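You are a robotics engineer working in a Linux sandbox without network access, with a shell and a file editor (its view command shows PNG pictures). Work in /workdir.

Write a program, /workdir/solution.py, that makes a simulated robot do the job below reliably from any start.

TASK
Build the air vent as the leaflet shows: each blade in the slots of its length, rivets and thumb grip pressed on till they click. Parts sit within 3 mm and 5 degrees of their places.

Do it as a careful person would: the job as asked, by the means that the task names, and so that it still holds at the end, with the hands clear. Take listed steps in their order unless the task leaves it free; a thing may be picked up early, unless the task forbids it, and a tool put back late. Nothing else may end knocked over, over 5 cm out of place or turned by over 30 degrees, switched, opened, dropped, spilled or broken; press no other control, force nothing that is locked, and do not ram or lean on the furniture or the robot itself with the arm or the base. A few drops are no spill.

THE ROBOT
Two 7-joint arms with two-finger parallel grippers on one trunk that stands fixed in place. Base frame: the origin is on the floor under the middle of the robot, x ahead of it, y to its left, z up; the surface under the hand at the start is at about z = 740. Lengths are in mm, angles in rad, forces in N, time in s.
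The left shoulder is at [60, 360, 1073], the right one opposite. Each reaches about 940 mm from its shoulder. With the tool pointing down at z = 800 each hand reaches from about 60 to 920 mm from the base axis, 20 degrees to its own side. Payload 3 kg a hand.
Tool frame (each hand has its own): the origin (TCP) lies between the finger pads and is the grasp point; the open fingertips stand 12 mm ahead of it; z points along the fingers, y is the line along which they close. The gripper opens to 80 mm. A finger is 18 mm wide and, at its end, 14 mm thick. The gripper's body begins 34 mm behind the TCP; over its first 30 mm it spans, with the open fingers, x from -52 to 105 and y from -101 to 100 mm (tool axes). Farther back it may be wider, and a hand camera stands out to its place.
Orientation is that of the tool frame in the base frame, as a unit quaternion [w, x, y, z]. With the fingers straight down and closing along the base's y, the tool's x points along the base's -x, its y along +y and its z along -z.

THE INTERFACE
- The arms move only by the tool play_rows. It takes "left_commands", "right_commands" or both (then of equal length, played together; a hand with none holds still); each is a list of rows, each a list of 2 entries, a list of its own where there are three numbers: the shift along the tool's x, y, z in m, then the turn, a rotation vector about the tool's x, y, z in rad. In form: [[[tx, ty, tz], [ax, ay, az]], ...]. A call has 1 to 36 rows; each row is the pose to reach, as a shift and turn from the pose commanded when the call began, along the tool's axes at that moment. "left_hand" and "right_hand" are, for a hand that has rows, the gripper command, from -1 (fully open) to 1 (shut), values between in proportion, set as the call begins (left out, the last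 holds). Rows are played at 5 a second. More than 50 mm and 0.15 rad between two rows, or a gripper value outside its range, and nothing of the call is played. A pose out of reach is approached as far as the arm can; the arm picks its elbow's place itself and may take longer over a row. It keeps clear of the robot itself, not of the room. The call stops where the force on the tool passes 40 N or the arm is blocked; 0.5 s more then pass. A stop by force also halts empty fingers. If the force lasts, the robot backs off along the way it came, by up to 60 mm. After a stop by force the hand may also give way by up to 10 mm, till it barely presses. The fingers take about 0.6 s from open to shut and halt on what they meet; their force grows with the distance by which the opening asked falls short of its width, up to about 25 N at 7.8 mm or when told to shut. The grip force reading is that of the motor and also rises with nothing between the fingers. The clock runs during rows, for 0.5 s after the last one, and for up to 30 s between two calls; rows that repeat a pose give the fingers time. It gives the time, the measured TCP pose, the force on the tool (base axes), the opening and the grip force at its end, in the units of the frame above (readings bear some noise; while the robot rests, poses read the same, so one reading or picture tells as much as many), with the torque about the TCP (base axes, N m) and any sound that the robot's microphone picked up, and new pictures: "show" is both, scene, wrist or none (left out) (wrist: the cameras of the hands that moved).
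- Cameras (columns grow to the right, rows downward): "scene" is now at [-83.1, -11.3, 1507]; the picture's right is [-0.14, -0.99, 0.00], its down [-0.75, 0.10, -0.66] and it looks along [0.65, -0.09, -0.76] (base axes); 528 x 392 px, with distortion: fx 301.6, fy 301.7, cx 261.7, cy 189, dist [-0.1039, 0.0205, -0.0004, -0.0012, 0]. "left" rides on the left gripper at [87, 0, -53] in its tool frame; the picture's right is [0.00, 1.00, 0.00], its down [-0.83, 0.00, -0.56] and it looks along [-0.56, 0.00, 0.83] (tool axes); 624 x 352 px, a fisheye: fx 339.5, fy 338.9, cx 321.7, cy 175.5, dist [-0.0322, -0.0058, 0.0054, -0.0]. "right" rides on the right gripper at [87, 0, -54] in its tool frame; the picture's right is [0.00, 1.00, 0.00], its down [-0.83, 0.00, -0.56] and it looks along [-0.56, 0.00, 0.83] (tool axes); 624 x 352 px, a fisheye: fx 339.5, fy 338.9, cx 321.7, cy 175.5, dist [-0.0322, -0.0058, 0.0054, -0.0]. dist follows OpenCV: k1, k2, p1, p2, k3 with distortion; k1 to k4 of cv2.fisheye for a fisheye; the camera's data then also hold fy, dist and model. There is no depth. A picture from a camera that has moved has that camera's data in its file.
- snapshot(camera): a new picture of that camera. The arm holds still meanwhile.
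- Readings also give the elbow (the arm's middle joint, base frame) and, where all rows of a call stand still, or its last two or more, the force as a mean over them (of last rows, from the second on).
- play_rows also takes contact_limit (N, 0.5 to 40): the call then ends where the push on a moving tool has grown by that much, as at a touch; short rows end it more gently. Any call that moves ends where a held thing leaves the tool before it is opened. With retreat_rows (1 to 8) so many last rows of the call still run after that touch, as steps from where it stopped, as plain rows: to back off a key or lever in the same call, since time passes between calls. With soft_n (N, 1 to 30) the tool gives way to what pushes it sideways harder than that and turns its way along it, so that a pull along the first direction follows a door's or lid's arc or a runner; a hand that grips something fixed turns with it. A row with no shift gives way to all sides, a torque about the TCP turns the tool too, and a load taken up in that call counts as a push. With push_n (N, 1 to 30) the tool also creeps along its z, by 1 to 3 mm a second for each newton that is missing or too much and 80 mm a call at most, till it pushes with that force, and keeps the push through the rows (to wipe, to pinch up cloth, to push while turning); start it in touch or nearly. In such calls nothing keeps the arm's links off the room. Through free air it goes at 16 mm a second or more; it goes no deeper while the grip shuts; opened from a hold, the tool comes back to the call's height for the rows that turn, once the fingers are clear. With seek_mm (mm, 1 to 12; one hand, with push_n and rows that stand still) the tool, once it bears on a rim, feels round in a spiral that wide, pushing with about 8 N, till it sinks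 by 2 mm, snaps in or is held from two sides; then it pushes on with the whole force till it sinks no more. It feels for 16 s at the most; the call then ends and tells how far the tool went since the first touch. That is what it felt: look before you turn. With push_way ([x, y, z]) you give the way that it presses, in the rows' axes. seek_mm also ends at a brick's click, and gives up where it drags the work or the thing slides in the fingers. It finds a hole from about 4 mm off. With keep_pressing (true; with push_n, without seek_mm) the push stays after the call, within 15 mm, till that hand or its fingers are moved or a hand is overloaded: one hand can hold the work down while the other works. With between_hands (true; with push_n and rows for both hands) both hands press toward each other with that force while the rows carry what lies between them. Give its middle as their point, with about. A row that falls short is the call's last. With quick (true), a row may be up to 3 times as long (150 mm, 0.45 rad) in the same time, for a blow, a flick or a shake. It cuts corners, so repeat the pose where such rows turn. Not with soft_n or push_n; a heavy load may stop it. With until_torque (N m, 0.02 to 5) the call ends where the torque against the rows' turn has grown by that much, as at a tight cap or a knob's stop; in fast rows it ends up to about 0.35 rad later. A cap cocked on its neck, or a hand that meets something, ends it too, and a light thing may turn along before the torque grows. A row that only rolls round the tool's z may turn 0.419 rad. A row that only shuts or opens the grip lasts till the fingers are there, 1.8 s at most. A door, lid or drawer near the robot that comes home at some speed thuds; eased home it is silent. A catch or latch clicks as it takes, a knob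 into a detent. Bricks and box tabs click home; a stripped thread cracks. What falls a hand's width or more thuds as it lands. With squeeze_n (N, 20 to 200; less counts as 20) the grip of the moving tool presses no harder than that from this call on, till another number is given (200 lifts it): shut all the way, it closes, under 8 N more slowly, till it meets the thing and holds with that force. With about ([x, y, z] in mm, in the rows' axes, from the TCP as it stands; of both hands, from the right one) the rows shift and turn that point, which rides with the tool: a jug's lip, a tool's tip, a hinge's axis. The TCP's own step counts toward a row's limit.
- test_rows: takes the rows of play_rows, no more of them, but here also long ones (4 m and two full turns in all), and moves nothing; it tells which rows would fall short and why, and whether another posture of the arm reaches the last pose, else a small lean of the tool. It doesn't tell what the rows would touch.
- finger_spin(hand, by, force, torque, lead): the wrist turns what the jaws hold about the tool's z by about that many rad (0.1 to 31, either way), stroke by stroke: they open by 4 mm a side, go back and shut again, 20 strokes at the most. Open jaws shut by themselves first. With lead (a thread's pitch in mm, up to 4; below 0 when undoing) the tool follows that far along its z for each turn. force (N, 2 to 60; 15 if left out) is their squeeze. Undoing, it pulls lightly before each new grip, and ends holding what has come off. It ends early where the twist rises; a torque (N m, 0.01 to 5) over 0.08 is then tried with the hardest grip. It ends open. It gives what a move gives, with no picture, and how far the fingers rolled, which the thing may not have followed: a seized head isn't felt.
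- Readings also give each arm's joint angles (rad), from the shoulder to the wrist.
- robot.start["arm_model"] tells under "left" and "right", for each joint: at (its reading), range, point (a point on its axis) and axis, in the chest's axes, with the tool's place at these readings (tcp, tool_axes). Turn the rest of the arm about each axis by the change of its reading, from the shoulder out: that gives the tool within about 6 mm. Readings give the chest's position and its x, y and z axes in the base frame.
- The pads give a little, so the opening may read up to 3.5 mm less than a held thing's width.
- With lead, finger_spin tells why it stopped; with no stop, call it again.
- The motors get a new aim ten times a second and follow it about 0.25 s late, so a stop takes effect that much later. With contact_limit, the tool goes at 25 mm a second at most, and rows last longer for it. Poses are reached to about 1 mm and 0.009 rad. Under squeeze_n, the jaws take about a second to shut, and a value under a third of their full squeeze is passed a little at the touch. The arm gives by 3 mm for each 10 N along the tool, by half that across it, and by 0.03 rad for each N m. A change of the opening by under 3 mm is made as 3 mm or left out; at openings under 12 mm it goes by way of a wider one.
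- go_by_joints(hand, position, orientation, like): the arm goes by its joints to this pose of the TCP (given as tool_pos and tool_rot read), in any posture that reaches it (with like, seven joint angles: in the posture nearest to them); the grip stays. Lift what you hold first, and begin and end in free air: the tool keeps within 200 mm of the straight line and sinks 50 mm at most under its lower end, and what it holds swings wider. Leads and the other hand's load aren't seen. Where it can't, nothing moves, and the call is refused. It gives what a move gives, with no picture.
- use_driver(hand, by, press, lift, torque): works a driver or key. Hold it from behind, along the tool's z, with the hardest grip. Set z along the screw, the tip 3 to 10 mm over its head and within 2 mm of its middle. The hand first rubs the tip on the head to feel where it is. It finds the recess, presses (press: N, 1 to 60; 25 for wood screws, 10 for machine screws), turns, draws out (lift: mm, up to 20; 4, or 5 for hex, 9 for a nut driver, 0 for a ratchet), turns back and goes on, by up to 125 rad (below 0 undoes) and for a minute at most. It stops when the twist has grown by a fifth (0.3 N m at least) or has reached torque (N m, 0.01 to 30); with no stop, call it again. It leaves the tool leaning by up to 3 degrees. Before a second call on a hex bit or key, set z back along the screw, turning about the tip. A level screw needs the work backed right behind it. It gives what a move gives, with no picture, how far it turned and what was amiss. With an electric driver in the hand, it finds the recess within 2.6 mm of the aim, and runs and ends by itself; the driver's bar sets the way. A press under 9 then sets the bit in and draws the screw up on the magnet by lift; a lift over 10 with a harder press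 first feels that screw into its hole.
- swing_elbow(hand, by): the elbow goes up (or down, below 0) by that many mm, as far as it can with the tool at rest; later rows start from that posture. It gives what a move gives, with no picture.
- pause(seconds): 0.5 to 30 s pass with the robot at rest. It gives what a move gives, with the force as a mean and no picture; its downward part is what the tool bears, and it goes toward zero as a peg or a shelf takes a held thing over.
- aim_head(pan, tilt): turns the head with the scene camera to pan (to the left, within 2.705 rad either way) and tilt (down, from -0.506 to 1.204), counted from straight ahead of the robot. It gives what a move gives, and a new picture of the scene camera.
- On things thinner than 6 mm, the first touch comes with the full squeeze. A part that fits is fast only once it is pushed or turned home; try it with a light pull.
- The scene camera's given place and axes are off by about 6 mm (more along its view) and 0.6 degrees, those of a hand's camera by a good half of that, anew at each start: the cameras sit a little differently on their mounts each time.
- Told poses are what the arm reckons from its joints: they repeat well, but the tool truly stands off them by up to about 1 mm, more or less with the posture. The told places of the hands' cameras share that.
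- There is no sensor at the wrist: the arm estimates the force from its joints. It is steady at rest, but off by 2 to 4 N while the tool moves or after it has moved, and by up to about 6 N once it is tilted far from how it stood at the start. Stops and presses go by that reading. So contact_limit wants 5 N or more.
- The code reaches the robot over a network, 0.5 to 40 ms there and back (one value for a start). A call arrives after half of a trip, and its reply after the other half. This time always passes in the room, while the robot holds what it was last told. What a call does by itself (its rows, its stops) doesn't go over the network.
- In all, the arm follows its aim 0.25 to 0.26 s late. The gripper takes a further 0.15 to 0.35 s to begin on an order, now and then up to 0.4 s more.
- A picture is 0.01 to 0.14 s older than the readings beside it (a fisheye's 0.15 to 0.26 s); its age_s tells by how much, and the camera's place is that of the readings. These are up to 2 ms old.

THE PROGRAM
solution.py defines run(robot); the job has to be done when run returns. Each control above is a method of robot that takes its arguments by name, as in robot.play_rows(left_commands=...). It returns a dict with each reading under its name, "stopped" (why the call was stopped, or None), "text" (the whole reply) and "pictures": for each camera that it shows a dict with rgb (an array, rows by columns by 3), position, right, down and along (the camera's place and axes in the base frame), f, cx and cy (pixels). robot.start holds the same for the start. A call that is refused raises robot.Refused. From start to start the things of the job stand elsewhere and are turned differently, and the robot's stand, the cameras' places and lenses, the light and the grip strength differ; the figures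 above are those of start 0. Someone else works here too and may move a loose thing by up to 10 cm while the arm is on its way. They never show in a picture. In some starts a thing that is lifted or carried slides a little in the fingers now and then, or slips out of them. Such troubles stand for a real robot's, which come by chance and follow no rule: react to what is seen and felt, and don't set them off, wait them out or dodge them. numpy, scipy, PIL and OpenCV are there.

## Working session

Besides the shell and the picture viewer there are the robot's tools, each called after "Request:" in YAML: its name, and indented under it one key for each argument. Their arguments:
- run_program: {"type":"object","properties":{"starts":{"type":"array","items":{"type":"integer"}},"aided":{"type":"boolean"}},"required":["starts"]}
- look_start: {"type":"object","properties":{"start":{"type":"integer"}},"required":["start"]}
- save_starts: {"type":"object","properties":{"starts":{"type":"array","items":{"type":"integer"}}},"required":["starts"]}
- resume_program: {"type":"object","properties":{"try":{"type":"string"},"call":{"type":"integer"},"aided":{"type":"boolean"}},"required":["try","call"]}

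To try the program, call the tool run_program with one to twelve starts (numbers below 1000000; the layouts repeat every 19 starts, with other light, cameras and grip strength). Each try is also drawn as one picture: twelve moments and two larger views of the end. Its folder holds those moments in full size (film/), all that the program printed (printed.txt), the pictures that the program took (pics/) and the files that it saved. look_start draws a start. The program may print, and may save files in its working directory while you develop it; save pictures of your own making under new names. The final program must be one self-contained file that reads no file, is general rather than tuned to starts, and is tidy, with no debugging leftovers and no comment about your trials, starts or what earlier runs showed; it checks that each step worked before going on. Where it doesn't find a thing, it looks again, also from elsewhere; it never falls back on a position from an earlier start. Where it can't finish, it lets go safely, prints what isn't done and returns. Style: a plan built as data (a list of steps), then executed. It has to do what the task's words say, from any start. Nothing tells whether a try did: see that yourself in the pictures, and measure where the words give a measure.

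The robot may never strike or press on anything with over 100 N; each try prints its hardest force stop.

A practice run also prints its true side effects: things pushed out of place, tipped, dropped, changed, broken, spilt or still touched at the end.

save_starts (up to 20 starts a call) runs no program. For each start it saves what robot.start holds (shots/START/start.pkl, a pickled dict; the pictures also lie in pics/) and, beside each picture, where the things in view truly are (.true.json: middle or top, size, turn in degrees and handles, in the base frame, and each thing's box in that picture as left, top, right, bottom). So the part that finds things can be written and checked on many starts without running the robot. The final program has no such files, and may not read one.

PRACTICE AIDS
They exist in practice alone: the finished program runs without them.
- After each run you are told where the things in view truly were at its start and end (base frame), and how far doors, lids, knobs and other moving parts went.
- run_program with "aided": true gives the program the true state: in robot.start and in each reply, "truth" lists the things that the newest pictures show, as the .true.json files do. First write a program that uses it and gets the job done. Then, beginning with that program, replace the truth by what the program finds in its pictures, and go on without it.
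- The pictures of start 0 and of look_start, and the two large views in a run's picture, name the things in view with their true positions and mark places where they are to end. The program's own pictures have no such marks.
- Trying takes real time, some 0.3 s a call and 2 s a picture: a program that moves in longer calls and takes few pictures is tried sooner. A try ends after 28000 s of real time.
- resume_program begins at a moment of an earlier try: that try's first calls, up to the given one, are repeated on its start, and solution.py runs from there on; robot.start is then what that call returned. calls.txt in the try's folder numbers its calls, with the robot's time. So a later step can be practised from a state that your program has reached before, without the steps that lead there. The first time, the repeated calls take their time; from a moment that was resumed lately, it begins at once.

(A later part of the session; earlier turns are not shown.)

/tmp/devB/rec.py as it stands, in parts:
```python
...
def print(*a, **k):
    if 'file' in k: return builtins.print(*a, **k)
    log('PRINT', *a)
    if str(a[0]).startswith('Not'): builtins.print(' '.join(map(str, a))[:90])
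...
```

Request:
run_program:
  starts: [233,234,235,236,237,238,239,240,241,242]

```text
start 233: the program ran to its end; ended at 1382 s after 724 calls; force stops 0; side effects: none; picture: runs/040_start233/film.png
truly, at the start (base frame, mm): vent frame middle [580.0, 20.0, 750.0], turned -90.0 degrees; black vent blade middle [503.0, 292.0, 758.0], turned -86.0 degrees; black vent blade middle [425.0, 287.0, 758.0], turned -86.0 degrees; black vent blade middle [554.0, 296.0, 758.0], turned -86.0 degrees; silver vent blade middle [477.0, 291.0, 760.0], turned -86.0 degrees; black vent blade middle [399.0, 285.0, 758.0], turned -86.0 degrees; black vent blade middle [529.0, 294.0, 758.0], turned -86.0 degrees; black vent blade middle [451.0, 289.0, 758.0], turned -86.0 degrees; keeper rail middle [372.0, -48.0, 744.0], turned -114.0 degrees; keeper rail middle [561.0, -166.0, 744.0], turned 81.0 degrees; push rivet middle [639.0, -231.0, 746.0], turned 169.0 degrees; push rivet middle [707.0, 35.0, 746.0], turned 151.0 degrees; push rivet middle [416.0, -226.0, 746.0], turned -86.0 degrees; push rivet middle [748.0, -236.0, 746.0], turned 44.0 degrees; red thumb grip middle [469.0, -236.0, 746.0], turned 8.0 degrees; rivet stand middle [620.0, -270.0, 750.0], turned -90.0 degrees
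truly, at the end (base frame, mm): vent frame middle [584.0, 21.0, 750.0], turned -90.0 degrees; black vent blade middle [524.0, 21.0, 752.0], turned -90.0 degrees; black vent blade middle [544.0, 22.0, 752.0], turned -90.0 degrees; black vent blade middle [564.0, 22.0, 752.0], turned -90.0 degrees; silver vent blade middle [584.0, 22.0, 754.0], turned -90.0 degrees; black vent blade middle [604.0, 22.0, 752.0], turned -90.0 degrees; black vent blade middle [624.0, 21.0, 752.0], turned -90.0 degrees; black vent blade middle [644.0, 22.0, 752.0], turned -90.0 degrees; keeper rail middle [584.0, -60.0, 759.0], turned -101.0 degrees; keeper rail middle [584.0, 103.0, 759.0], turned 101.0 degrees; push rivet middle [510.0, 87.0, 761.0], turned 69.0 degrees; push rivet middle [658.0, 117.0, 761.0], turned 96.0 degrees; push rivet middle [658.0, -75.0, 761.0], turned 70.0 degrees; push rivet middle [510.0, -45.0, 761.0], turned -82.0 degrees; red thumb grip middle [584.0, 22.0, 763.0], turned -90.0 degrees
Done: look over the table.
Done: tell the blades apart.
Done: give the rack room.
Done: give the frame room.
Done: put in the black 185 mm blade.
Done: put in the black 177 mm blade.
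Done: put in the black 169 mm blade.
Done: put in the silver 161 mm blade.
Done: put in the black 153 mm blade.
Done: put in the black 145 mm blade.
Done: put in the black 137 mm blade.
Done: put in the first keeper rail.
Done: put in the second keeper rail.
Done: put in the rivet at the wide end of the first keeper rail.
Done: put in the rivet at the narrow end of the first keeper rail.
Done: put in the rivet at the wide end of the second keeper rail.
Done: put in the rivet at the narrow end of the second keeper rail.
Done: put in the thumb grip.

start 234: the program ran to its end; ended at 1393 s after 731 calls; force stops 0; side effects: none; picture: runs/040_start234/film.png
truly, at the start (base frame, mm): vent frame middle [529.0, -41.0, 750.0], turned 2.0 degrees; black vent blade middle [624.0, 202.0, 758.0], turned -106.0 degrees; black vent blade middle [549.0, 223.0, 758.0], turned -106.0 degrees; black vent blade middle [674.0, 188.0, 758.0], turned -106.0 degrees; silver vent blade middle [599.0, 209.0, 760.0], turned -106.0 degrees; black vent blade middle [523.0, 230.0, 758.0], turned -106.0 degrees; black vent blade middle [649.0, 195.0, 758.0], turned -106.0 degrees; black vent blade middle [574.0, 216.0, 758.0], turned -106.0 degrees; keeper rail middle [502.0, -254.0, 744.0], turned -82.0 degrees; keeper rail middle [798.0, -328.0, 744.0], turned 8.0 degrees; push rivet middle [445.0, -414.0, 746.0], turned -54.0 degrees; push rivet middle [400.0, -181.0, 746.0], turned -154.0 degrees; push rivet middle [686.0, -140.0, 746.0], turned 63.0 degrees; push rivet middle [671.0, -214.0, 746.0], turned -170.0 degrees; red thumb grip middle [331.0, -255.0, 746.0], turned 168.0 degrees; rivet stand middle [620.0, -370.0, 750.0], turned -90.0 degrees
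truly, at the end (base frame, mm): vent frame middle [535.0, -33.0, 750.0], turned 4.0 degrees; black vent blade middle [539.0, -93.0, 752.0], turned -177.0 degrees; black vent blade middle [538.0, -73.0, 752.0], turned -177.0 degrees; black vent blade middle [536.0, -53.0, 752.0], turned 3.0 degrees; silver vent blade middle [535.0, -33.0, 754.0], turned -176.0 degrees; black vent blade middle [534.0, -13.0, 752.0], turned -177.0 degrees; black vent blade middle [533.0, 7.0, 752.0], turned 3.0 degrees; black vent blade middle [531.0, 27.0, 752.0], turned -176.0 degrees; keeper rail middle [454.0, -38.0, 759.0], turned 15.0 degrees; keeper rail middle [616.0, -28.0, 759.0], turned -8.0 degrees; push rivet middle [606.0, -103.0, 761.0], turned -92.0 degrees; push rivet middle [435.0, 35.0, 761.0], turned 112.0 degrees; push rivet middle [626.0, 47.0, 761.0], turned -121.0 degrees; push rivet middle [473.0, -111.0, 761.0], turned -83.0 degrees; red thumb grip middle [535.0, -33.0, 763.0], turned -177.0 degrees
Done: look over the table.
Done: tell the blades apart.
Done: give the rack room.
Done: give the frame room.
Done: put in the black 185 mm blade.
Done: put in the black 177 mm blade.
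Done: put in the black 169 mm blade.
Done: put in the silver 161 mm blade.
Done: put in the black 153 mm blade.
Done: put in the black 145 mm blade.
Done: put in the black 137 mm blade.
Done: put in the first keeper rail.
Done: put in the second keeper rail.
Done: put in the rivet at the wide end of the first keeper rail.
Done: put in the rivet at the narrow end of the first keeper rail.
Done: put in the rivet at the wide end of the second keeper rail.
Done: put in the rivet at the narrow end of the second keeper rail.
Done: put in the thumb grip.

start 235: the program ran to its end; ended at 1546 s after 816 calls; force stops 0; side effects: none; picture: runs/040_start235/film.png
truly, at the start (base frame, mm): vent frame middle [461.0, -17.0, 750.0], turned 169.0 degrees; black vent blade middle [611.0, 217.0, 758.0], turned -117.0 degrees; black vent blade middle [541.0, 252.0, 758.0], turned -117.0 degrees; black vent blade middle [657.0, 194.0, 758.0], turned -117.0 degrees; silver vent blade middle [587.0, 229.0, 760.0], turned -117.0 degrees; black vent blade middle [518.0, 264.0, 758.0], turned -117.0 degrees; black vent blade middle [634.0, 205.0, 758.0], turned -117.0 degrees; black vent blade middle [564.0, 240.0, 758.0], turned -117.0 degrees; keeper rail middle [379.0, -172.0, 744.0], turned -88.0 degrees; keeper rail middle [328.0, -338.0, 744.0], turned 46.0 degrees; push rivet middle [636.0, -109.0, 746.0], turned 124.0 degrees; push rivet middle [504.0, -189.0, 746.0], turned -8.0 degrees; push rivet middle [515.0, -242.0, 746.0], turned -65.0 degrees; push rivet middle [769.0, -337.0, 746.0], turned 11.0 degrees; red thumb grip middle [609.0, -476.0, 746.0], turned -127.0 degrees; rivet stand middle [620.0, -370.0, 750.0], turned -90.0 degrees
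truly, at the end (base frame, mm): vent frame middle [462.0, -31.0, 750.0], turned 169.0 degrees; black vent blade middle [474.0, 28.0, 752.0], turned -11.0 degrees; black vent blade middle [470.0, 8.0, 752.0], turned -11.0 degrees; black vent blade middle [466.0, -11.0, 752.0], turned -11.0 degrees; silver vent blade middle [462.0, -31.0, 754.0], turned -11.0 degrees; black vent blade middle [459.0, -50.0, 752.0], turned 169.0 degrees; black vent blade middle [455.0, -70.0, 752.0], turned 169.0 degrees; black vent blade middle [451.0, -90.0, 752.0], turned -11.0 degrees; keeper rail middle [542.0, -47.0, 759.0], turned 0.0 degrees; keeper rail middle [382.0, -16.0, 759.0], turned 157.0 degrees; push rivet middle [541.0, 29.0, 761.0], turned 90.0 degrees; push rivet middle [542.0, -122.0, 761.0], turned -134.0 degrees; push rivet middle [354.0, -85.0, 761.0], turned -109.0 degrees; push rivet middle [411.0, 54.0, 761.0], turned -104.0 degrees; red thumb grip middle [462.0, -31.0, 763.0], turned 169.0 degrees
Done: look over the table.
Done: tell the blades apart.
Done: give the rack room.
Done: give the frame room.
Trouble: the black 185 mm blade is no longer held.
The black 185 mm blade has left the fingers.
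Trouble: the black 185 mm blade has shifted too far in the fingers.
Done: put in the black 185 mm blade.
Done: put in the black 177 mm blade.
Done: put in the black 169 mm blade.
Done: put in the silver 161 mm blade.
Done: put in the black 153 mm blade.
Done: put in the black 145 mm blade.
Done: put in the black 137 mm blade.
Done: put in the first keeper rail.
Trouble: the keeper rail is no longer held.
The keeper rail has left the fingers.
Done: put in the second keeper rail.
Done: put in the rivet at the wide end of the first keeper rail.
Done: put in the rivet at the narrow end of the first keeper rail.
Done: put in the rivet at the wide end of the second keeper rail.
Done: put in the rivet at the narrow end of the second keeper rail.
Done: put in the thumb grip.

start 236: the program ran to its end; ended at 1307 s after 704 calls; force stops 0; side effects: none; picture: runs/040_start236/film.png
truly, at the start (base frame, mm): vent frame middle [605.0, -52.0, 750.0], turned -96.0 degrees; black vent blade middle [669.0, 228.0, 758.0], turned -91.0 degrees; black vent blade middle [591.0, 229.0, 758.0], turned -91.0 degrees; black vent blade middle [721.0, 228.0, 758.0], turned -91.0 degrees; silver vent blade middle [643.0, 229.0, 760.0], turned -91.0 degrees; black vent blade middle [565.0, 230.0, 758.0], turned -91.0 degrees; black vent blade middle [695.0, 228.0, 758.0], turned -91.0 degrees; black vent blade middle [617.0, 229.0, 758.0], turned -91.0 degrees; keeper rail middle [435.0, -100.0, 744.0], turned 145.0 degrees; keeper rail middle [360.0, -257.0, 744.0], turned -61.0 degrees; push rivet middle [629.0, -261.0, 746.0], turned 163.0 degrees; push rivet middle [671.0, -439.0, 746.0], turned -165.0 degrees; push rivet middle [698.0, -398.0, 746.0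], turned 27.0 degrees; push rivet middle [764.0, -361.0, 746.0], turned -145.0 degrees; red thumb grip middle [529.0, -378.0, 746.0], turned 75.0 degrees; rivet stand middle [620.0, -320.0, 750.0], turned -90.0 degrees
truly, at the end (base frame, mm): vent frame middle [620.0, -52.0, 750.0], turned -97.0 degrees; black vent blade middle [561.0, -45.0, 752.0], turned -97.0 degrees; black vent blade middle [581.0, -47.0, 752.0], turned -97.0 degrees; black vent blade middle [600.0, -49.0, 752.0], turned -97.0 degrees; silver vent blade middle [621.0, -52.0, 754.0], turned -97.0 degrees; black vent blade middle [640.0, -54.0, 752.0], turned -97.0 degrees; black vent blade middle [660.0, -57.0, 752.0], turned -97.0 degrees; black vent blade middle [680.0, -60.0, 752.0], turned -97.0 degrees; keeper rail middle [631.0, 28.0, 759.0], turned -86.0 degrees; keeper rail middle [610.0, -132.0, 759.0], turned 72.0 degrees; push rivet middle [706.0, 34.0, 761.0], turned -25.0 degrees; push rivet middle [539.0, -108.0, 761.0], turned -93.0 degrees; push rivet middle [682.0, -156.0, 761.0], turned -79.0 degrees; push rivet middle [555.0, 23.0, 761.0], turned -110.0 degrees; red thumb grip middle [621.0, -52.0, 763.0], turned 83.0 degrees
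Done: look over the table.
Done: tell the blades apart.
Done: give the rack room.
Done: give the frame room.
Done: put in the black 185 mm blade.
Done: put in the black 177 mm blade.
Done: put in the black 169 mm blade.
Done: put in the silver 161 mm blade.
Done: put in the black 153 mm blade.
Done: put in the black 145 mm blade.
Done: put in the black 137 mm blade.
Done: put in the first keeper rail.
Done: put in the second keeper rail.
Done: put in the rivet at the wide end of the first keeper rail.
Done: put in the rivet at the narrow end of the first keeper rail.
Done: put in the rivet at the wide end of the second keeper rail.
Done: put in the rivet at the narrow end of the second keeper rail.
Done: put in the thumb grip.

start 237: the program ran to its end; ended at 1563 s after 813 calls; force stops 0; side effects: none; picture: runs/040_start237/film.png
truly, at the start (base frame, mm): vent frame middle [570.0, -4.0, 750.0], turned 152.0 degrees; black vent blade middle [623.0, 241.0, 758.0], turned -110.0 degrees; black vent blade middle [550.0, 268.0, 758.0], turned -110.0 degrees; black vent blade middle [672.0, 223.0, 758.0], turned -110.0 degrees; silver vent blade middle [599.0, 250.0, 760.0], turned -110.0 degrees; black vent blade middle [526.0, 277.0, 758.0], turned -110.0 degrees; black vent blade middle [648.0, 232.0, 758.0], turned -110.0 degrees; black vent blade middle [574.0, 259.0, 758.0], turned -110.0 degrees; keeper rail middle [717.0, -202.0, 744.0], turned -64.0 degrees; keeper rail middle [439.0, -221.0, 744.0], turned 44.0 degrees; push rivet middle [697.0, -278.0, 746.0], turned 47.0 degrees; push rivet middle [688.0, -399.0, 746.0], turned 19.0 degrees; push rivet middle [851.0, -242.0, 746.0], turned 103.0 degrees; push rivet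 middle [743.0, -55.0, 746.0], turned 50.0 degrees; red thumb grip middle [917.0, -227.0, 746.0], turned 45.0 degrees; blade rack middle [599.0, 250.0, 748.0], turned -110.0 degrees
truly, at the end (base frame, mm): vent frame middle [568.0, -11.0, 750.0], turned 152.0 degrees; black vent blade middle [596.0, 42.0, 752.0], turned -28.0 degrees; black vent blade middle [586.0, 24.0, 752.0], turned -28.0 degrees; black vent blade middle [577.0, 7.0, 752.0], turned -28.0 degrees; silver vent blade middle [568.0, -11.0, 754.0], turned -28.0 degrees; black vent blade middle [558.0, -28.0, 752.0], turned -28.0 degrees; black vent blade middle [549.0, -46.0, 752.0], turned -28.0 degrees; black vent blade middle [540.0, -64.0, 752.0], turned -28.0 degrees; keeper rail middle [639.0, -48.0, 759.0], turned -17.0 degrees; keeper rail middle [496.0, 26.0, 759.0], turned -39.0 degrees; push rivet middle [544.0, 85.0, 761.0], turned -77.0 degrees; push rivet middle [448.0, -32.0, 761.0], turned 17.0 degrees; push rivet middle [618.0, -121.0, 761.0], turned -76.0 degrees; red thumb grip middle [568.0, -11.0, 763.0], turned 152.0 degrees
Done: look over the table.
Done: tell the blades apart.
Done: give the rack room.
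Done: give the frame room.
Done: put in the black 185 mm blade.
Done: put in the black 177 mm blade.
Done: put in the black 169 mm blade.
Done: put in the silver 161 mm blade.
Done: put in the black 153 mm blade.
Done: put in the black 145 mm blade.
Done: put in the black 137 mm blade.
Done: put in the first keeper rail.
Done: put in the second keeper rail.
Done: put in the rivet at the wide end of the first keeper rail.
Done: put in the rivet at the narrow end of the first keeper rail.
Done: put in the rivet at the wide end of the second keeper rail.
Done: put in the rivet at the narrow end of the second keeper rail.
Done: put in the thumb grip.

start 238: the program ran to its end; ended at 1328 s after 718 calls; force stops 0; side effects: none; picture: runs/040_start238/film.png
truly, at the start (base frame, mm): vent frame middle [616.0, -72.0, 750.0], turned -96.0 degrees; black vent blade middle [578.0, 203.0, 758.0], turned -60.0 degrees; black vent blade middle [511.0, 164.0, 758.0], turned -60.0 degrees; black vent blade middle [623.0, 229.0, 758.0], turned -60.0 degrees; silver vent blade middle [556.0, 190.0, 760.0], turned -60.0 degrees; black vent blade middle [488.0, 151.0, 758.0], turned -60.0 degrees; black vent blade middle [601.0, 216.0, 758.0], turned -60.0 degrees; black vent blade middle [533.0, 177.0, 758.0], turned -60.0 degrees; keeper rail middle [628.0, -224.0, 744.0], turned -86.0 degrees; keeper rail middle [543.0, -478.0, 744.0], turned 35.0 degrees; push rivet middle [466.0, -154.0, 746.0], turned -55.0 degrees; push rivet middle [406.0, -164.0, 746.0], turned 84.0 degrees; push rivet middle [764.0, -226.0, 746.0], turned -98.0 degrees; push rivet middle [489.0, -319.0, 746.0], turned -128.0 degrees; red thumb grip middle [625.0, -305.0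, 746.0], turned 95.0 degrees; blade rack middle [556.0, 190.0, 748.0], turned -60.0 degrees
truly, at the end (base frame, mm): vent frame middle [624.0, -72.0, 750.0], turned -95.0 degrees; black vent blade middle [565.0, -67.0, 752.0], turned -95.0 degrees; black vent blade middle [584.0, -68.0, 752.0], turned -95.0 degrees; black vent blade middle [604.0, -70.0, 752.0], turned -95.0 degrees; silver vent blade middle [624.0, -73.0, 754.0], turned -95.0 degrees; black vent blade middle [644.0, -74.0, 752.0], turned -95.0 degrees; black vent blade middle [664.0, -76.0, 752.0], turned -95.0 degrees; black vent blade middle [684.0, -77.0, 752.0], turned -95.0 degrees; keeper rail middle [631.0, 9.0, 759.0], turned -84.0 degrees; keeper rail middle [617.0, -153.0, 759.0], turned -106.0 degrees; push rivet middle [706.0, 17.0, 761.0], turned -77.0 degrees; push rivet middle [689.0, -174.0, 761.0], turned 69.0 degrees; push rivet middle [556.0, 0.0, 761.0], turned -47.0 degrees; push rivet middle [545.0, -132.0, 761.0], turned -110.0 degrees; red thumb grip middle [624.0, -73.0, 763.0], turned 85.0 degrees
Done: look over the table.
Done: tell the blades apart.
Done: give the rack room.
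Done: give the frame room.
Done: put in the black 185 mm blade.
Done: put in the black 177 mm blade.
Done: put in the black 169 mm blade.
Done: put in the silver 161 mm blade.
Done: put in the black 153 mm blade.
Done: put in the black 145 mm blade.
Done: put in the black 137 mm blade.
Done: put in the first keeper rail.
Done: put in the second keeper rail.
Done: put in the rivet at the wide end of the first keeper rail.
Done: put in the rivet at the narrow end of the first keeper rail.
Done: put in the rivet at the wide end of the second keeper rail.
Done: put in the rivet at the narrow end of the second keeper rail.
Done: put in the thumb grip.

start 239: the program ran to its end; ended at 1483 s after 793 calls; force stops 0; side effects: none; picture: runs/040_start239/film.png
truly, at the start (base frame, mm): vent frame middle [520.0, 33.0, 750.0], turned 174.0 degrees; black vent blade middle [512.0, 267.0, 758.0], turned -91.0 degrees; black vent blade middle [434.0, 269.0, 758.0], turned -91.0 degrees; black vent blade middle [564.0, 266.0, 758.0], turned -91.0 degrees; silver vent blade middle [486.0, 268.0, 760.0], turned -91.0 degrees; black vent blade middle [408.0, 270.0, 758.0], turned -91.0 degrees; black vent blade middle [538.0, 267.0, 758.0], turned -91.0 degrees; black vent blade middle [460.0, 268.0, 758.0], turned -91.0 degrees; keeper rail middle [391.0, -276.0, 744.0], turned 14.0 degrees; keeper rail middle [646.0, -169.0, 744.0], turned -95.0 degrees; push rivet middle [482.0, -387.0, 746.0], turned 5.0 degrees; push rivet middle [706.0, 30.0, 746.0], turned -122.0 degrees; push rivet middle [742.0, -309.0, 746.0], turned 45.0 degrees; push rivet middle [659.0, -354.0, 746.0], turned 131.0 degrees; red thumb grip middle [700.0, -25.0,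 746.0], turned -171.0 degrees; blade rack middle [486.0, 268.0, 748.0], turned -91.0 degrees
truly, at the end (base frame, mm): vent frame middle [521.0, 26.0, 750.0], turned 174.0 degrees; black vent blade middle [527.0, 86.0, 752.0], turned -6.0 degrees; black vent blade middle [525.0, 66.0, 752.0], turned -6.0 degrees; black vent blade middle [523.0, 46.0, 752.0], turned -6.0 degrees; silver vent blade middle [521.0, 26.0, 754.0], turned -6.0 degrees; black vent blade middle [519.0, 6.0, 752.0], turned -6.0 degrees; black vent blade middle [516.0, -14.0, 752.0], turned 174.0 degrees; black vent blade middle [515.0, -34.0, 752.0], turned -6.0 degrees; keeper rail middle [440.0, 34.0, 759.0], turned -17.0 degrees; keeper rail middle [601.0, 17.0, 759.0], turned 5.0 degrees; push rivet middle [463.0, 107.0, 761.0], turned -86.0 degrees; push rivet middle [608.0, -58.0, 761.0], turned 76.0 degrees; push rivet middle [594.0, 93.0, 761.0], turned -76.0 degrees; push rivet middle [418.0, -37.0, 761.0], turned -100.0 degrees; red thumb grip middle [521.0, 26.0, 763.0], turned 174.0 degrees
Done: look over the table.
Done: tell the blades apart.
Done: give the rack room.
Done: give the frame room.
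Done: put in the black 185 mm blade.
Done: put in the black 177 mm blade.
Done: put in the black 169 mm blade.
Done: put in the silver 161 mm blade.
Done: put in the black 153 mm blade.
Done: put in the black 145 mm blade.
Done: put in the black 137 mm blade.
Done: put in the first keeper rail.
Done: put in the second keeper rail.
Done: put in the rivet at the wide end of the first keeper rail.
Done: put in the rivet at the narrow end of the first keeper rail.
Done: put in the rivet at the wide end of the second keeper rail.
Done: put in the rivet at the narrow end of the second keeper rail.
Done: put in the thumb grip.

start 240: the program ran to its end; ended at 1416 s after 760 calls; force stops 0; side effects: none; picture: runs/040_start240/film.png
truly, at the start (base frame, mm): vent frame middle [563.0, 69.0, 750.0], turned 4.0 degrees; black vent blade middle [653.0, 309.0, 758.0], turned -106.0 degrees; black vent blade middle [578.0, 331.0, 758.0], turned -106.0 degrees; black vent blade middle [703.0, 295.0, 758.0], turned -106.0 degrees; silver vent blade middle [628.0, 317.0, 760.0], turned -106.0 degrees; black vent blade middle [553.0, 338.0, 758.0], turned -106.0 degrees; black vent blade middle [678.0, 302.0, 758.0], turned -106.0 degrees; black vent blade middle [603.0, 324.0, 758.0], turned -106.0 degrees; keeper rail middle [602.0, -98.0, 744.0], turned -77.0 degrees; keeper rail middle [727.0, -11.0, 744.0], turned -177.0 degrees; push rivet middle [519.0, -266.0, 746.0], turned 113.0 degrees; push rivet middle [555.0, -220.0, 746.0], turned 178.0 degrees; push rivet middle [765.0, -143.0, 746.0], turned -94.0 degrees; push rivet middle [781.0, -385.0, 746.0], turned 154.0 degrees; red thumb grip middle [727.0, -169.0, 746.0], turned 135.0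 degrees; rivet stand middle [670.0, -270.0, 750.0], turned -90.0 degrees
truly, at the end (base frame, mm): vent frame middle [564.0, 78.0, 750.0], turned 4.0 degrees; black vent blade middle [569.0, 19.0, 752.0], turned -176.0 degrees; black vent blade middle [567.0, 38.0, 752.0], turned -176.0 degrees; black vent blade middle [566.0, 58.0, 752.0], turned -176.0 degrees; silver vent blade middle [565.0, 78.0, 754.0], turned -176.0 degrees; black vent blade middle [563.0, 98.0, 752.0], turned -176.0 degrees; black vent blade middle [562.0, 118.0, 752.0], turned -176.0 degrees; black vent blade middle [560.0, 138.0, 752.0], turned -176.0 degrees; keeper rail middle [484.0, 72.0, 759.0], turned 16.0 degrees; keeper rail middle [645.0, 84.0, 759.0], turned 173.0 degrees; push rivet middle [636.0, 9.0, 761.0], turned 84.0 degrees; push rivet middle [504.0, -1.0, 761.0], turned -84.0 degrees; push rivet middle [463.0, 145.0, 761.0], turned -45.0 degrees; push rivet middle [655.0, 159.0, 761.0], turned -62.0 degrees; red thumb grip middle [565.0, 78.0, 763.0], turned -176.0 degrees
Done: look over the table.
Done: tell the blades apart.
Done: give the rack room.
Done: give the frame room.
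Done: put in the black 185 mm blade.
Done: put in the black 177 mm blade.
Done: put in the black 169 mm blade.
Done: put in the silver 161 mm blade.
Done: put in the black 153 mm blade.
Done: put in the black 145 mm blade.
Done: put in the black 137 mm blade.
Done: put in the first keeper rail.
Done: put in the second keeper rail.
Done: put in the rivet at the wide end of the first keeper rail.
Done: put in the rivet at the narrow end of the first keeper rail.
Done: put in the rivet at the wide end of the second keeper rail.
Done: put in the rivet at the narrow end of the second keeper rail.
Done: put in the thumb grip.

start 241: the program ran to its end; ended at 1439 s after 757 calls; force stops 0; side effects: none; picture: runs/040_start241/film.png
truly, at the start (base frame, mm): vent frame middle [551.0, -84.0, 750.0], turned 176.0 degrees; black vent blade middle [467.0, 173.0, 758.0], turned -123.0 degrees; black vent blade middle [402.0, 215.0, 758.0], turned -123.0 degrees; black vent blade middle [511.0, 144.0, 758.0], turned -123.0 degrees; silver vent blade middle [445.0, 187.0, 760.0], turned -123.0 degrees; black vent blade middle [380.0, 229.0, 758.0], turned -123.0 degrees; black vent blade middle [489.0, 158.0, 758.0], turned -123.0 degrees; black vent blade middle [424.0, 201.0, 758.0], turned -123.0 degrees; keeper rail middle [660.0, -247.0, 744.0], turned -108.0 degrees; keeper rail middle [406.0, -323.0, 744.0], turned 124.0 degrees; push rivet middle [467.0, -239.0, 746.0], turned -74.0 degrees; push rivet middle [630.0, -489.0, 746.0], turned -86.0 degrees; push rivet middle [723.0, -330.0, 746.0], turned 19.0 degrees; push rivet middle [713.0, -123.0, 746.0], turned 134.0 degrees; red thumb grip middle [565.0, -475.0, 746.0], turned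 55.0 degrees; blade rack middle [445.0, 187.0, 748.0], turned -123.0 degrees
truly, at the end (base frame, mm): vent frame middle [552.0, -91.0, 750.0], turned 176.0 degrees; black vent blade middle [556.0, -31.0, 752.0], turned -4.0 degrees; black vent blade middle [555.0, -51.0, 752.0], turned -4.0 degrees; black vent blade middle [554.0, -71.0, 752.0], turned -4.0 degrees; silver vent blade middle [553.0, -91.0, 754.0], turned 176.0 degrees; black vent blade middle [551.0, -111.0, 752.0], turned -4.0 degrees; black vent blade middle [550.0, -131.0, 752.0], turned 176.0 degrees; black vent blade middle [548.0, -151.0, 752.0], turned 176.0 degrees; keeper rail middle [633.0, -96.0, 759.0], turned 7.0 degrees; keeper rail middle [471.0, -86.0, 759.0], turned 165.0 degrees; push rivet middle [643.0, -171.0, 761.0], turned 74.0 degrees; push rivet middle [491.0, -13.0, 761.0], turned -97.0 degrees; push rivet middle [452.0, -158.0, 761.0], turned 91.0 degrees; push rivet middle [623.0, -22.0, 761.0], turned -142.0 degrees; red thumb grip middle [553.0, -91.0, 763.0], turned -4.0 degrees
Done: look over the table.
Done: tell the blades apart.
Done: give the rack room.
Done: give the frame room.
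Done: put in the black 185 mm blade.
Done: put in the black 177 mm blade.
Done: put in the black 169 mm blade.
Done: put in the silver 161 mm blade.
Done: put in the black 153 mm blade.
Done: put in the black 145 mm blade.
Done: put in the black 137 mm blade.
Done: put in the first keeper rail.
Done: put in the second keeper rail.
Done: put in the rivet at the wide end of the first keeper rail.
Trouble: the fingers did not close on the rivet.
Done: put in the rivet at the narrow end of the first keeper rail.
Done: put in the rivet at the wide end of the second keeper rail.
Done: put in the rivet at the narrow end of the second keeper rail.
Done: put in the thumb grip.

start 242: the program ran to its end; ended at 1420 s after 742 calls; force stops 0; side effects: none; picture: runs/040_start242/film.png
truly, at the start (base frame, mm): vent frame middle [638.0, -21.0, 750.0], turned 6.0 degrees; black vent blade middle [722.0, 251.0, 758.0], turned -55.0 degrees; black vent blade middle [658.0, 207.0, 758.0], turned -55.0 degrees; black vent blade middle [765.0, 280.0, 758.0], turned -55.0 degrees; silver vent blade middle [701.0, 236.0, 760.0], turned -55.0 degrees; black vent blade middle [637.0, 192.0, 758.0], turned -55.0 degrees; black vent blade middle [744.0, 266.0, 758.0], turned -55.0 degrees; black vent blade middle [680.0, 221.0, 758.0], turned -55.0 degrees; keeper rail middle [616.0, -163.0, 744.0], turned -94.0 degrees; keeper rail middle [841.0, -389.0, 744.0], turned 77.0 degrees; push rivet middle [621.0, -254.0, 746.0], turned 94.0 degrees; push rivet middle [528.0, -274.0, 746.0], turned -120.0 degrees; push rivet middle [627.0, -382.0, 746.0], turned 46.0 degrees; push rivet middle [694.0, -267.0, 746.0], turned 32.0 degrees; red thumb grip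 middle [739.0, -172.0, 746.0], turned -83.0 degrees; blade rack middle [701.0, 236.0, 748.0], turned -55.0 degrees
truly, at the end (base frame, mm): vent frame middle [637.0, -13.0, 750.0], turned 6.0 degrees; black vent blade middle [643.0, -73.0, 752.0], turned -174.0 degrees; black vent blade middle [641.0, -53.0, 752.0], turned -174.0 degrees; black vent blade middle [639.0, -33.0, 752.0], turned -174.0 degrees; silver vent blade middle [638.0, -14.0, 754.0], turned -174.0 degrees; black vent blade middle [635.0, 7.0, 752.0], turned 6.0 degrees; black vent blade middle [633.0, 26.0, 752.0], turned 6.0 degrees; black vent blade middle [631.0, 46.0, 752.0], turned 6.0 degrees; keeper rail middle [557.0, -22.0, 759.0], turned 17.0 degrees; keeper rail middle [718.0, -5.0, 759.0], turned 175.0 degrees; push rivet middle [535.0, 50.0, 761.0], turned -92.0 degrees; push rivet middle [725.0, 70.0, 761.0], turned -88.0 degrees; push rivet middle [711.0, -80.0, 761.0], turned -81.0 degrees; push rivet middle [579.0, -94.0, 761.0], turned -94.0 degrees; red thumb grip middle [638.0, -14.0, 763.0], turned -174.0 degrees
Done: look over the table.
Done: tell the blades apart.
Done: give the rack room.
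Done: give the frame room.
Done: put in the black 185 mm blade.
Done: put in the black 177 mm blade.
Done: put in the black 169 mm blade.
Done: put in the silver 161 mm blade.
Done: put in the black 153 mm blade.
Done: put in the black 145 mm blade.
Done: put in the black 137 mm blade.
Done: put in the first keeper rail.
Done: put in the second keeper rail.
Done: put in the rivet at the wide end of the first keeper rail.
Done: put in the rivet at the narrow end of the first keeper rail.
Done: put in the rivet at the wide end of the second keeper rail.
Done: put in the rivet at the narrow end of the second keeper rail.
Done: put in the thumb grip.
```

View /workdir/runs/040_start237/film.png

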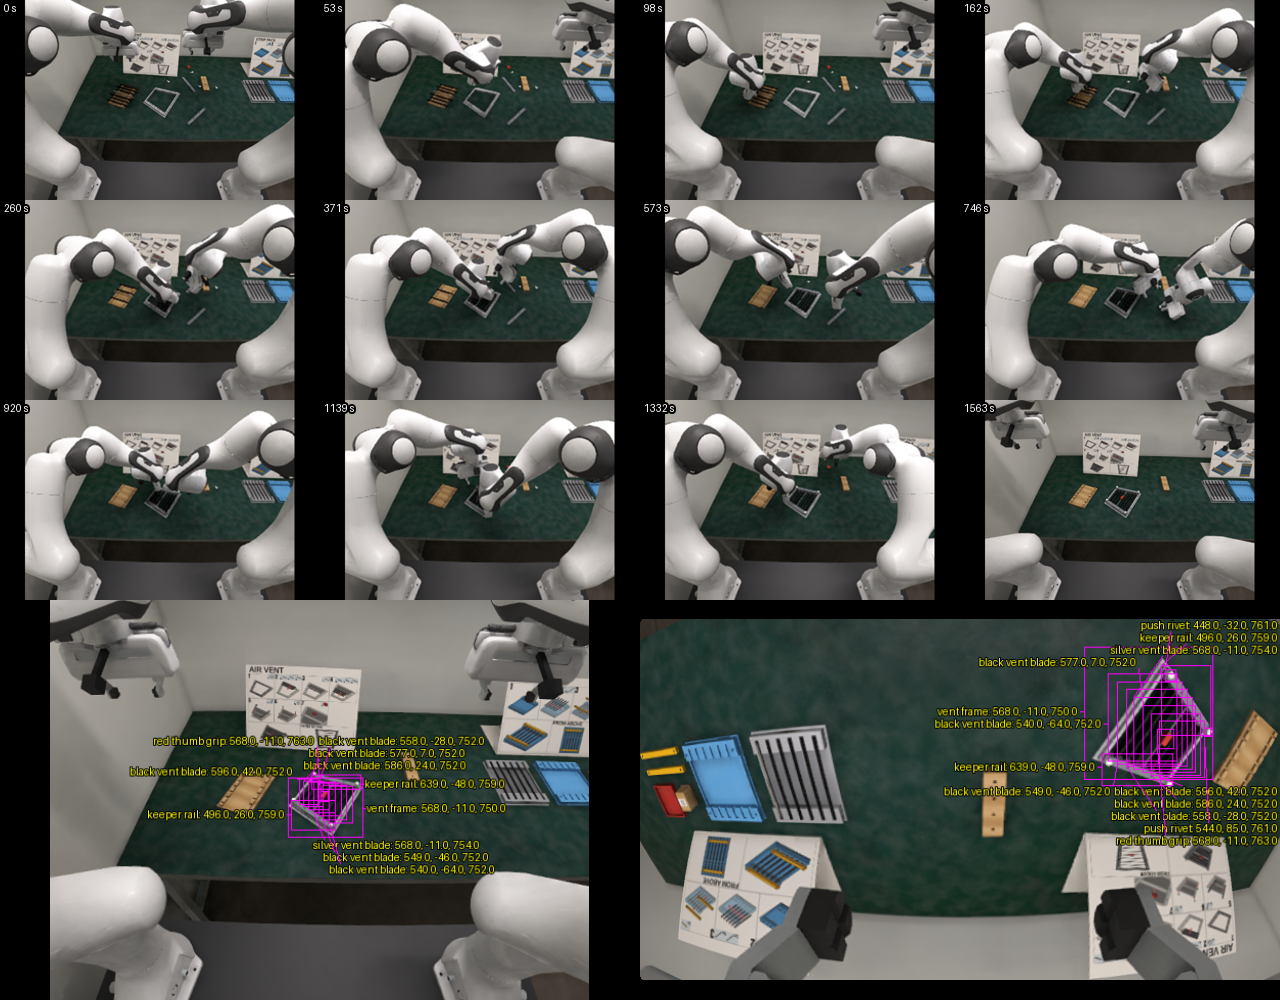

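```bash
cd /workdir && md5sum solution.py && ls runs/040_start237 runs/040_start237/film && ls runs/040_start237/pics | tail -20 && tail -5 runs/040_start237/calls.txt | cut -c1-200
```

```text
59f0efa6c4fc826847e7131b595fa2b7  solution.py
runs/040_start237:
calls.txt
film
film.png
pics
printed.txt
solution.py

runs/040_start237/film:
00_0s.png
01_53s.png
02_98s.png
03_162s.png
04_260s.png
05_371s.png
06_573s.png
07_746s.png
08_920s.png
09_1139s.png
10_1332s.png
11_1563s.png
821_right.json
821_right.png
824_right.json
824_right.png
834_left.json
834_left.png
838_left.json
838_left.png
850_left.json
850_left.png
852_right.json
852_right.png
856_left.json
856_left.png
858_right.json
858_right.png
869_left.json
869_left.png
871_right.json
871_right.png
808 1549.5 s pause
809 1549.5 s snapshot
810 1557.8 s play_rows
811 1560.1 s go_by_joints
812 1563.2 s go_by_joints
```

```bash
cd /workdir && tail -22 runs/040_start237/calls.txt && cat > solution.py <<'EOF'
def run(robot):
    def show(tag, r):
        t = r.get("truth")
        items = t if isinstance(t, list) else sum((v if isinstance(v, list) else [v] for v in (t or {}).values()), [])
        for it in items:
            s = str(it)
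            if "rivet" in s:
                print(tag, s[:220])
    show("start", robot.start)
    for cam in ("left", "right", "scene"):
        show(cam, robot.snapshot(camera=cam))
EOF
```

```text
791 1521.9 s play_rows
792 1526.0 s play_rows
793 1527.3 s pause
794 1527.4 s snapshot
795 1528.7 s pause
796 1528.8 s snapshot
797 1530.6 s play_rows
798 1535.8 s play_rows
799 1537.9 s play_rows
800 1540.0 s play_rows
801 1540.8 s go_by_joints
802 1542.0 s play_rows
803 1542.7 s play_rows
804 1545.2 s play_rows
805 1546.7 s play_rows
806 1548.1 s pause
807 1548.1 s snapshot
808 1549.5 s pause
809 1549.5 s snapshot
810 1557.8 s play_rows
811 1560.1 s go_by_joints
812 1563.2 s go_by_joints
```

Request:
resume_program:
  try: "040_start237"
  call: 810
  aided: true

```text
start 237: the program ran to its end; ended at 1555 s after 3 calls; force stops 0; side effects: none; picture: runs/041_start237/film.png
truly, at the start (base frame, mm): vent frame middle [570.0, -4.0, 750.0], turned 152.0 degrees; black vent blade middle [623.0, 241.0, 758.0], turned -110.0 degrees; black vent blade middle [550.0, 268.0, 758.0], turned -110.0 degrees; black vent blade middle [672.0, 223.0, 758.0], turned -110.0 degrees; silver vent blade middle [599.0, 250.0, 760.0], turned -110.0 degrees; black vent blade middle [526.0, 277.0, 758.0], turned -110.0 degrees; black vent blade middle [648.0, 232.0, 758.0], turned -110.0 degrees; black vent blade middle [574.0, 259.0, 758.0], turned -110.0 degrees; keeper rail middle [717.0, -202.0, 744.0], turned -64.0 degrees; keeper rail middle [439.0, -221.0, 744.0], turned 44.0 degrees; push rivet middle [697.0, -278.0, 746.0], turned 47.0 degrees; push rivet middle [688.0, -399.0, 746.0], turned 19.0 degrees; push rivet middle [851.0, -242.0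, 746.0], turned 103.0 degrees; push rivet middle [743.0, -55.0, 746.0], turned 50.0 degrees; red thumb grip middle [917.0, -227.0, 746.0], turned 45.0 degrees; blade rack middle [599.0, 250.0, 748.0], turned -110.0 degrees
truly, at the end (base frame, mm): vent frame middle [568.0, -11.0, 750.0], turned 152.0 degrees; black vent blade middle [596.0, 42.0, 752.0], turned -28.0 degrees; black vent blade middle [586.0, 24.0, 752.0], turned -28.0 degrees; black vent blade middle [577.0, 7.0, 752.0], turned -28.0 degrees; silver vent blade middle [568.0, -11.0, 754.0], turned -28.0 degrees; black vent blade middle [558.0, -28.0, 752.0], turned -28.0 degrees; black vent blade middle [549.0, -46.0, 752.0], turned -28.0 degrees; black vent blade middle [540.0, -64.0, 752.0], turned -28.0 degrees; keeper rail middle [639.0, -48.0, 759.0], turned -17.0 degrees; keeper rail middle [496.0, 26.0, 759.0], turned -39.0 degrees; push rivet middle [661.0, 24.0, 761.0], turned -87.0 degrees; push rivet middle [544.0, 85.0, 761.0], turned -77.0 degrees; push rivet middle [448.0, -32.0, 761.0], turned 17.0 degrees; push rivet middle [618.0, -121.0, 761.0], turned -76.0 degrees; red thumb grip middle [568.0, -11.0, 763.0], turned 152.0 degrees; blade rack middle [599.0, 250.0, 748.0], turned -110.0 degrees
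start {'name': 'push rivet', 'centre': [661.0, 24.0, 761.0], 'size': [13.0, 13.0, 24.0], 'yaw': -87.0, 'tilt': 0, 'foot_top_z': [748.0, 773.0]}
start {'name': 'push rivet', 'centre': [544.0, 85.0, 761.0], 'size': [13.0, 13.0, 24.0], 'yaw': -77.0, 'tilt': 0, 'foot_top_z': [748.0, 773.0]}
start {'name': 'push rivet', 'centre': [448.0, -32.0, 761.0], 'size': [13.0, 13.0, 24.0], 'yaw': 17.0, 'tilt': 0, 'foot_top_z': [748.0, 773.0]}
start {'name': 'push rivet', 'centre': [618.0, -121.0, 761.0], 'size': [13.0, 13.0, 24.0], 'yaw': -76.0, 'tilt': 0, 'foot_top_z': [748.0, 773.0]}
left {'name': 'push rivet', 'centre': [661.0, 24.0, 761.0], 'size': [13.0, 13.0, 24.0], 'yaw': -87.0, 'tilt': 0, 'foot_top_z': [748.0, 773.0]}
left {'name': 'push rivet', 'centre': [544.0, 85.0, 761.0], 'size': [13.0, 13.0, 24.0], 'yaw': -77.0, 'tilt': 0, 'foot_top_z': [748.0, 773.0]}
left {'name': 'push rivet', 'centre': [448.0, -32.0, 761.0], 'size': [13.0, 13.0, 24.0], 'yaw': 17.0, 'tilt': 0, 'foot_top_z': [748.0, 773.0]}
left {'name': 'push rivet', 'centre': [618.0, -121.0, 761.0], 'size': [13.0, 13.0, 24.0], 'yaw': -76.0, 'tilt': 0, 'foot_top_z': [748.0, 773.0]}
right {'name': 'push rivet', 'centre': [661.0, 24.0, 761.0], 'size': [13.0, 13.0, 24.0], 'yaw': -87.0, 'tilt': 0, 'foot_top_z': [748.0, 773.0]}
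right {'name': 'push rivet', 'centre': [544.0, 85.0, 761.0], 'size': [13.0, 13.0, 24.0], 'yaw': -77.0, 'tilt': 0, 'foot_top_z': [748.0, 773.0]}
right {'name': 'push rivet', 'centre': [448.0, -32.0, 761.0], 'size': [13.0, 13.0, 24.0], 'yaw': 17.0, 'tilt': 0, 'foot_top_z': [748.0, 773.0]}
right {'name': 'push rivet', 'centre': [618.0, -121.0, 761.0], 'size': [13.0, 13.0, 24.0], 'yaw': -76.0, 'tilt': 0, 'foot_top_z': [748.0, 773.0]}
scene {'name': 'push rivet', 'centre': [661.0, 24.0, 761.0], 'size': [13.0, 13.0, 24.0], 'yaw': -87.0, 'tilt': 0, 'foot_top_z': [748.0, 773.0]}
scene {'name': 'push rivet', 'centre': [544.0, 85.0, 761.0], 'size': [13.0, 13.0, 24.0], 'yaw': -77.0, 'tilt': 0, 'foot_top_z': [748.0, 773.0]}
scene {'name': 'push rivet', 'centre': [448.0, -32.0, 761.0], 'size': [13.0, 13.0, 24.0], 'yaw': 17.0, 'tilt': 0, 'foot_top_z': [748.0, 773.0]}
scene {'name': 'push rivet', 'centre': [618.0, -121.0, 761.0], 'size': [13.0, 13.0, 24.0], 'yaw': -76.0, 'tilt': 0, 'foot_top_z': [748.0, 773.0]}
```

```bash
cd /workdir && cp dev/final_037.py solution.py && md5sum solution.py runs/040_start237/solution.py
```

```text
59f0efa6c4fc826847e7131b595fa2b7  solution.py
59f0efa6c4fc826847e7131b595fa2b7  runs/040_start237/solution.py
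```

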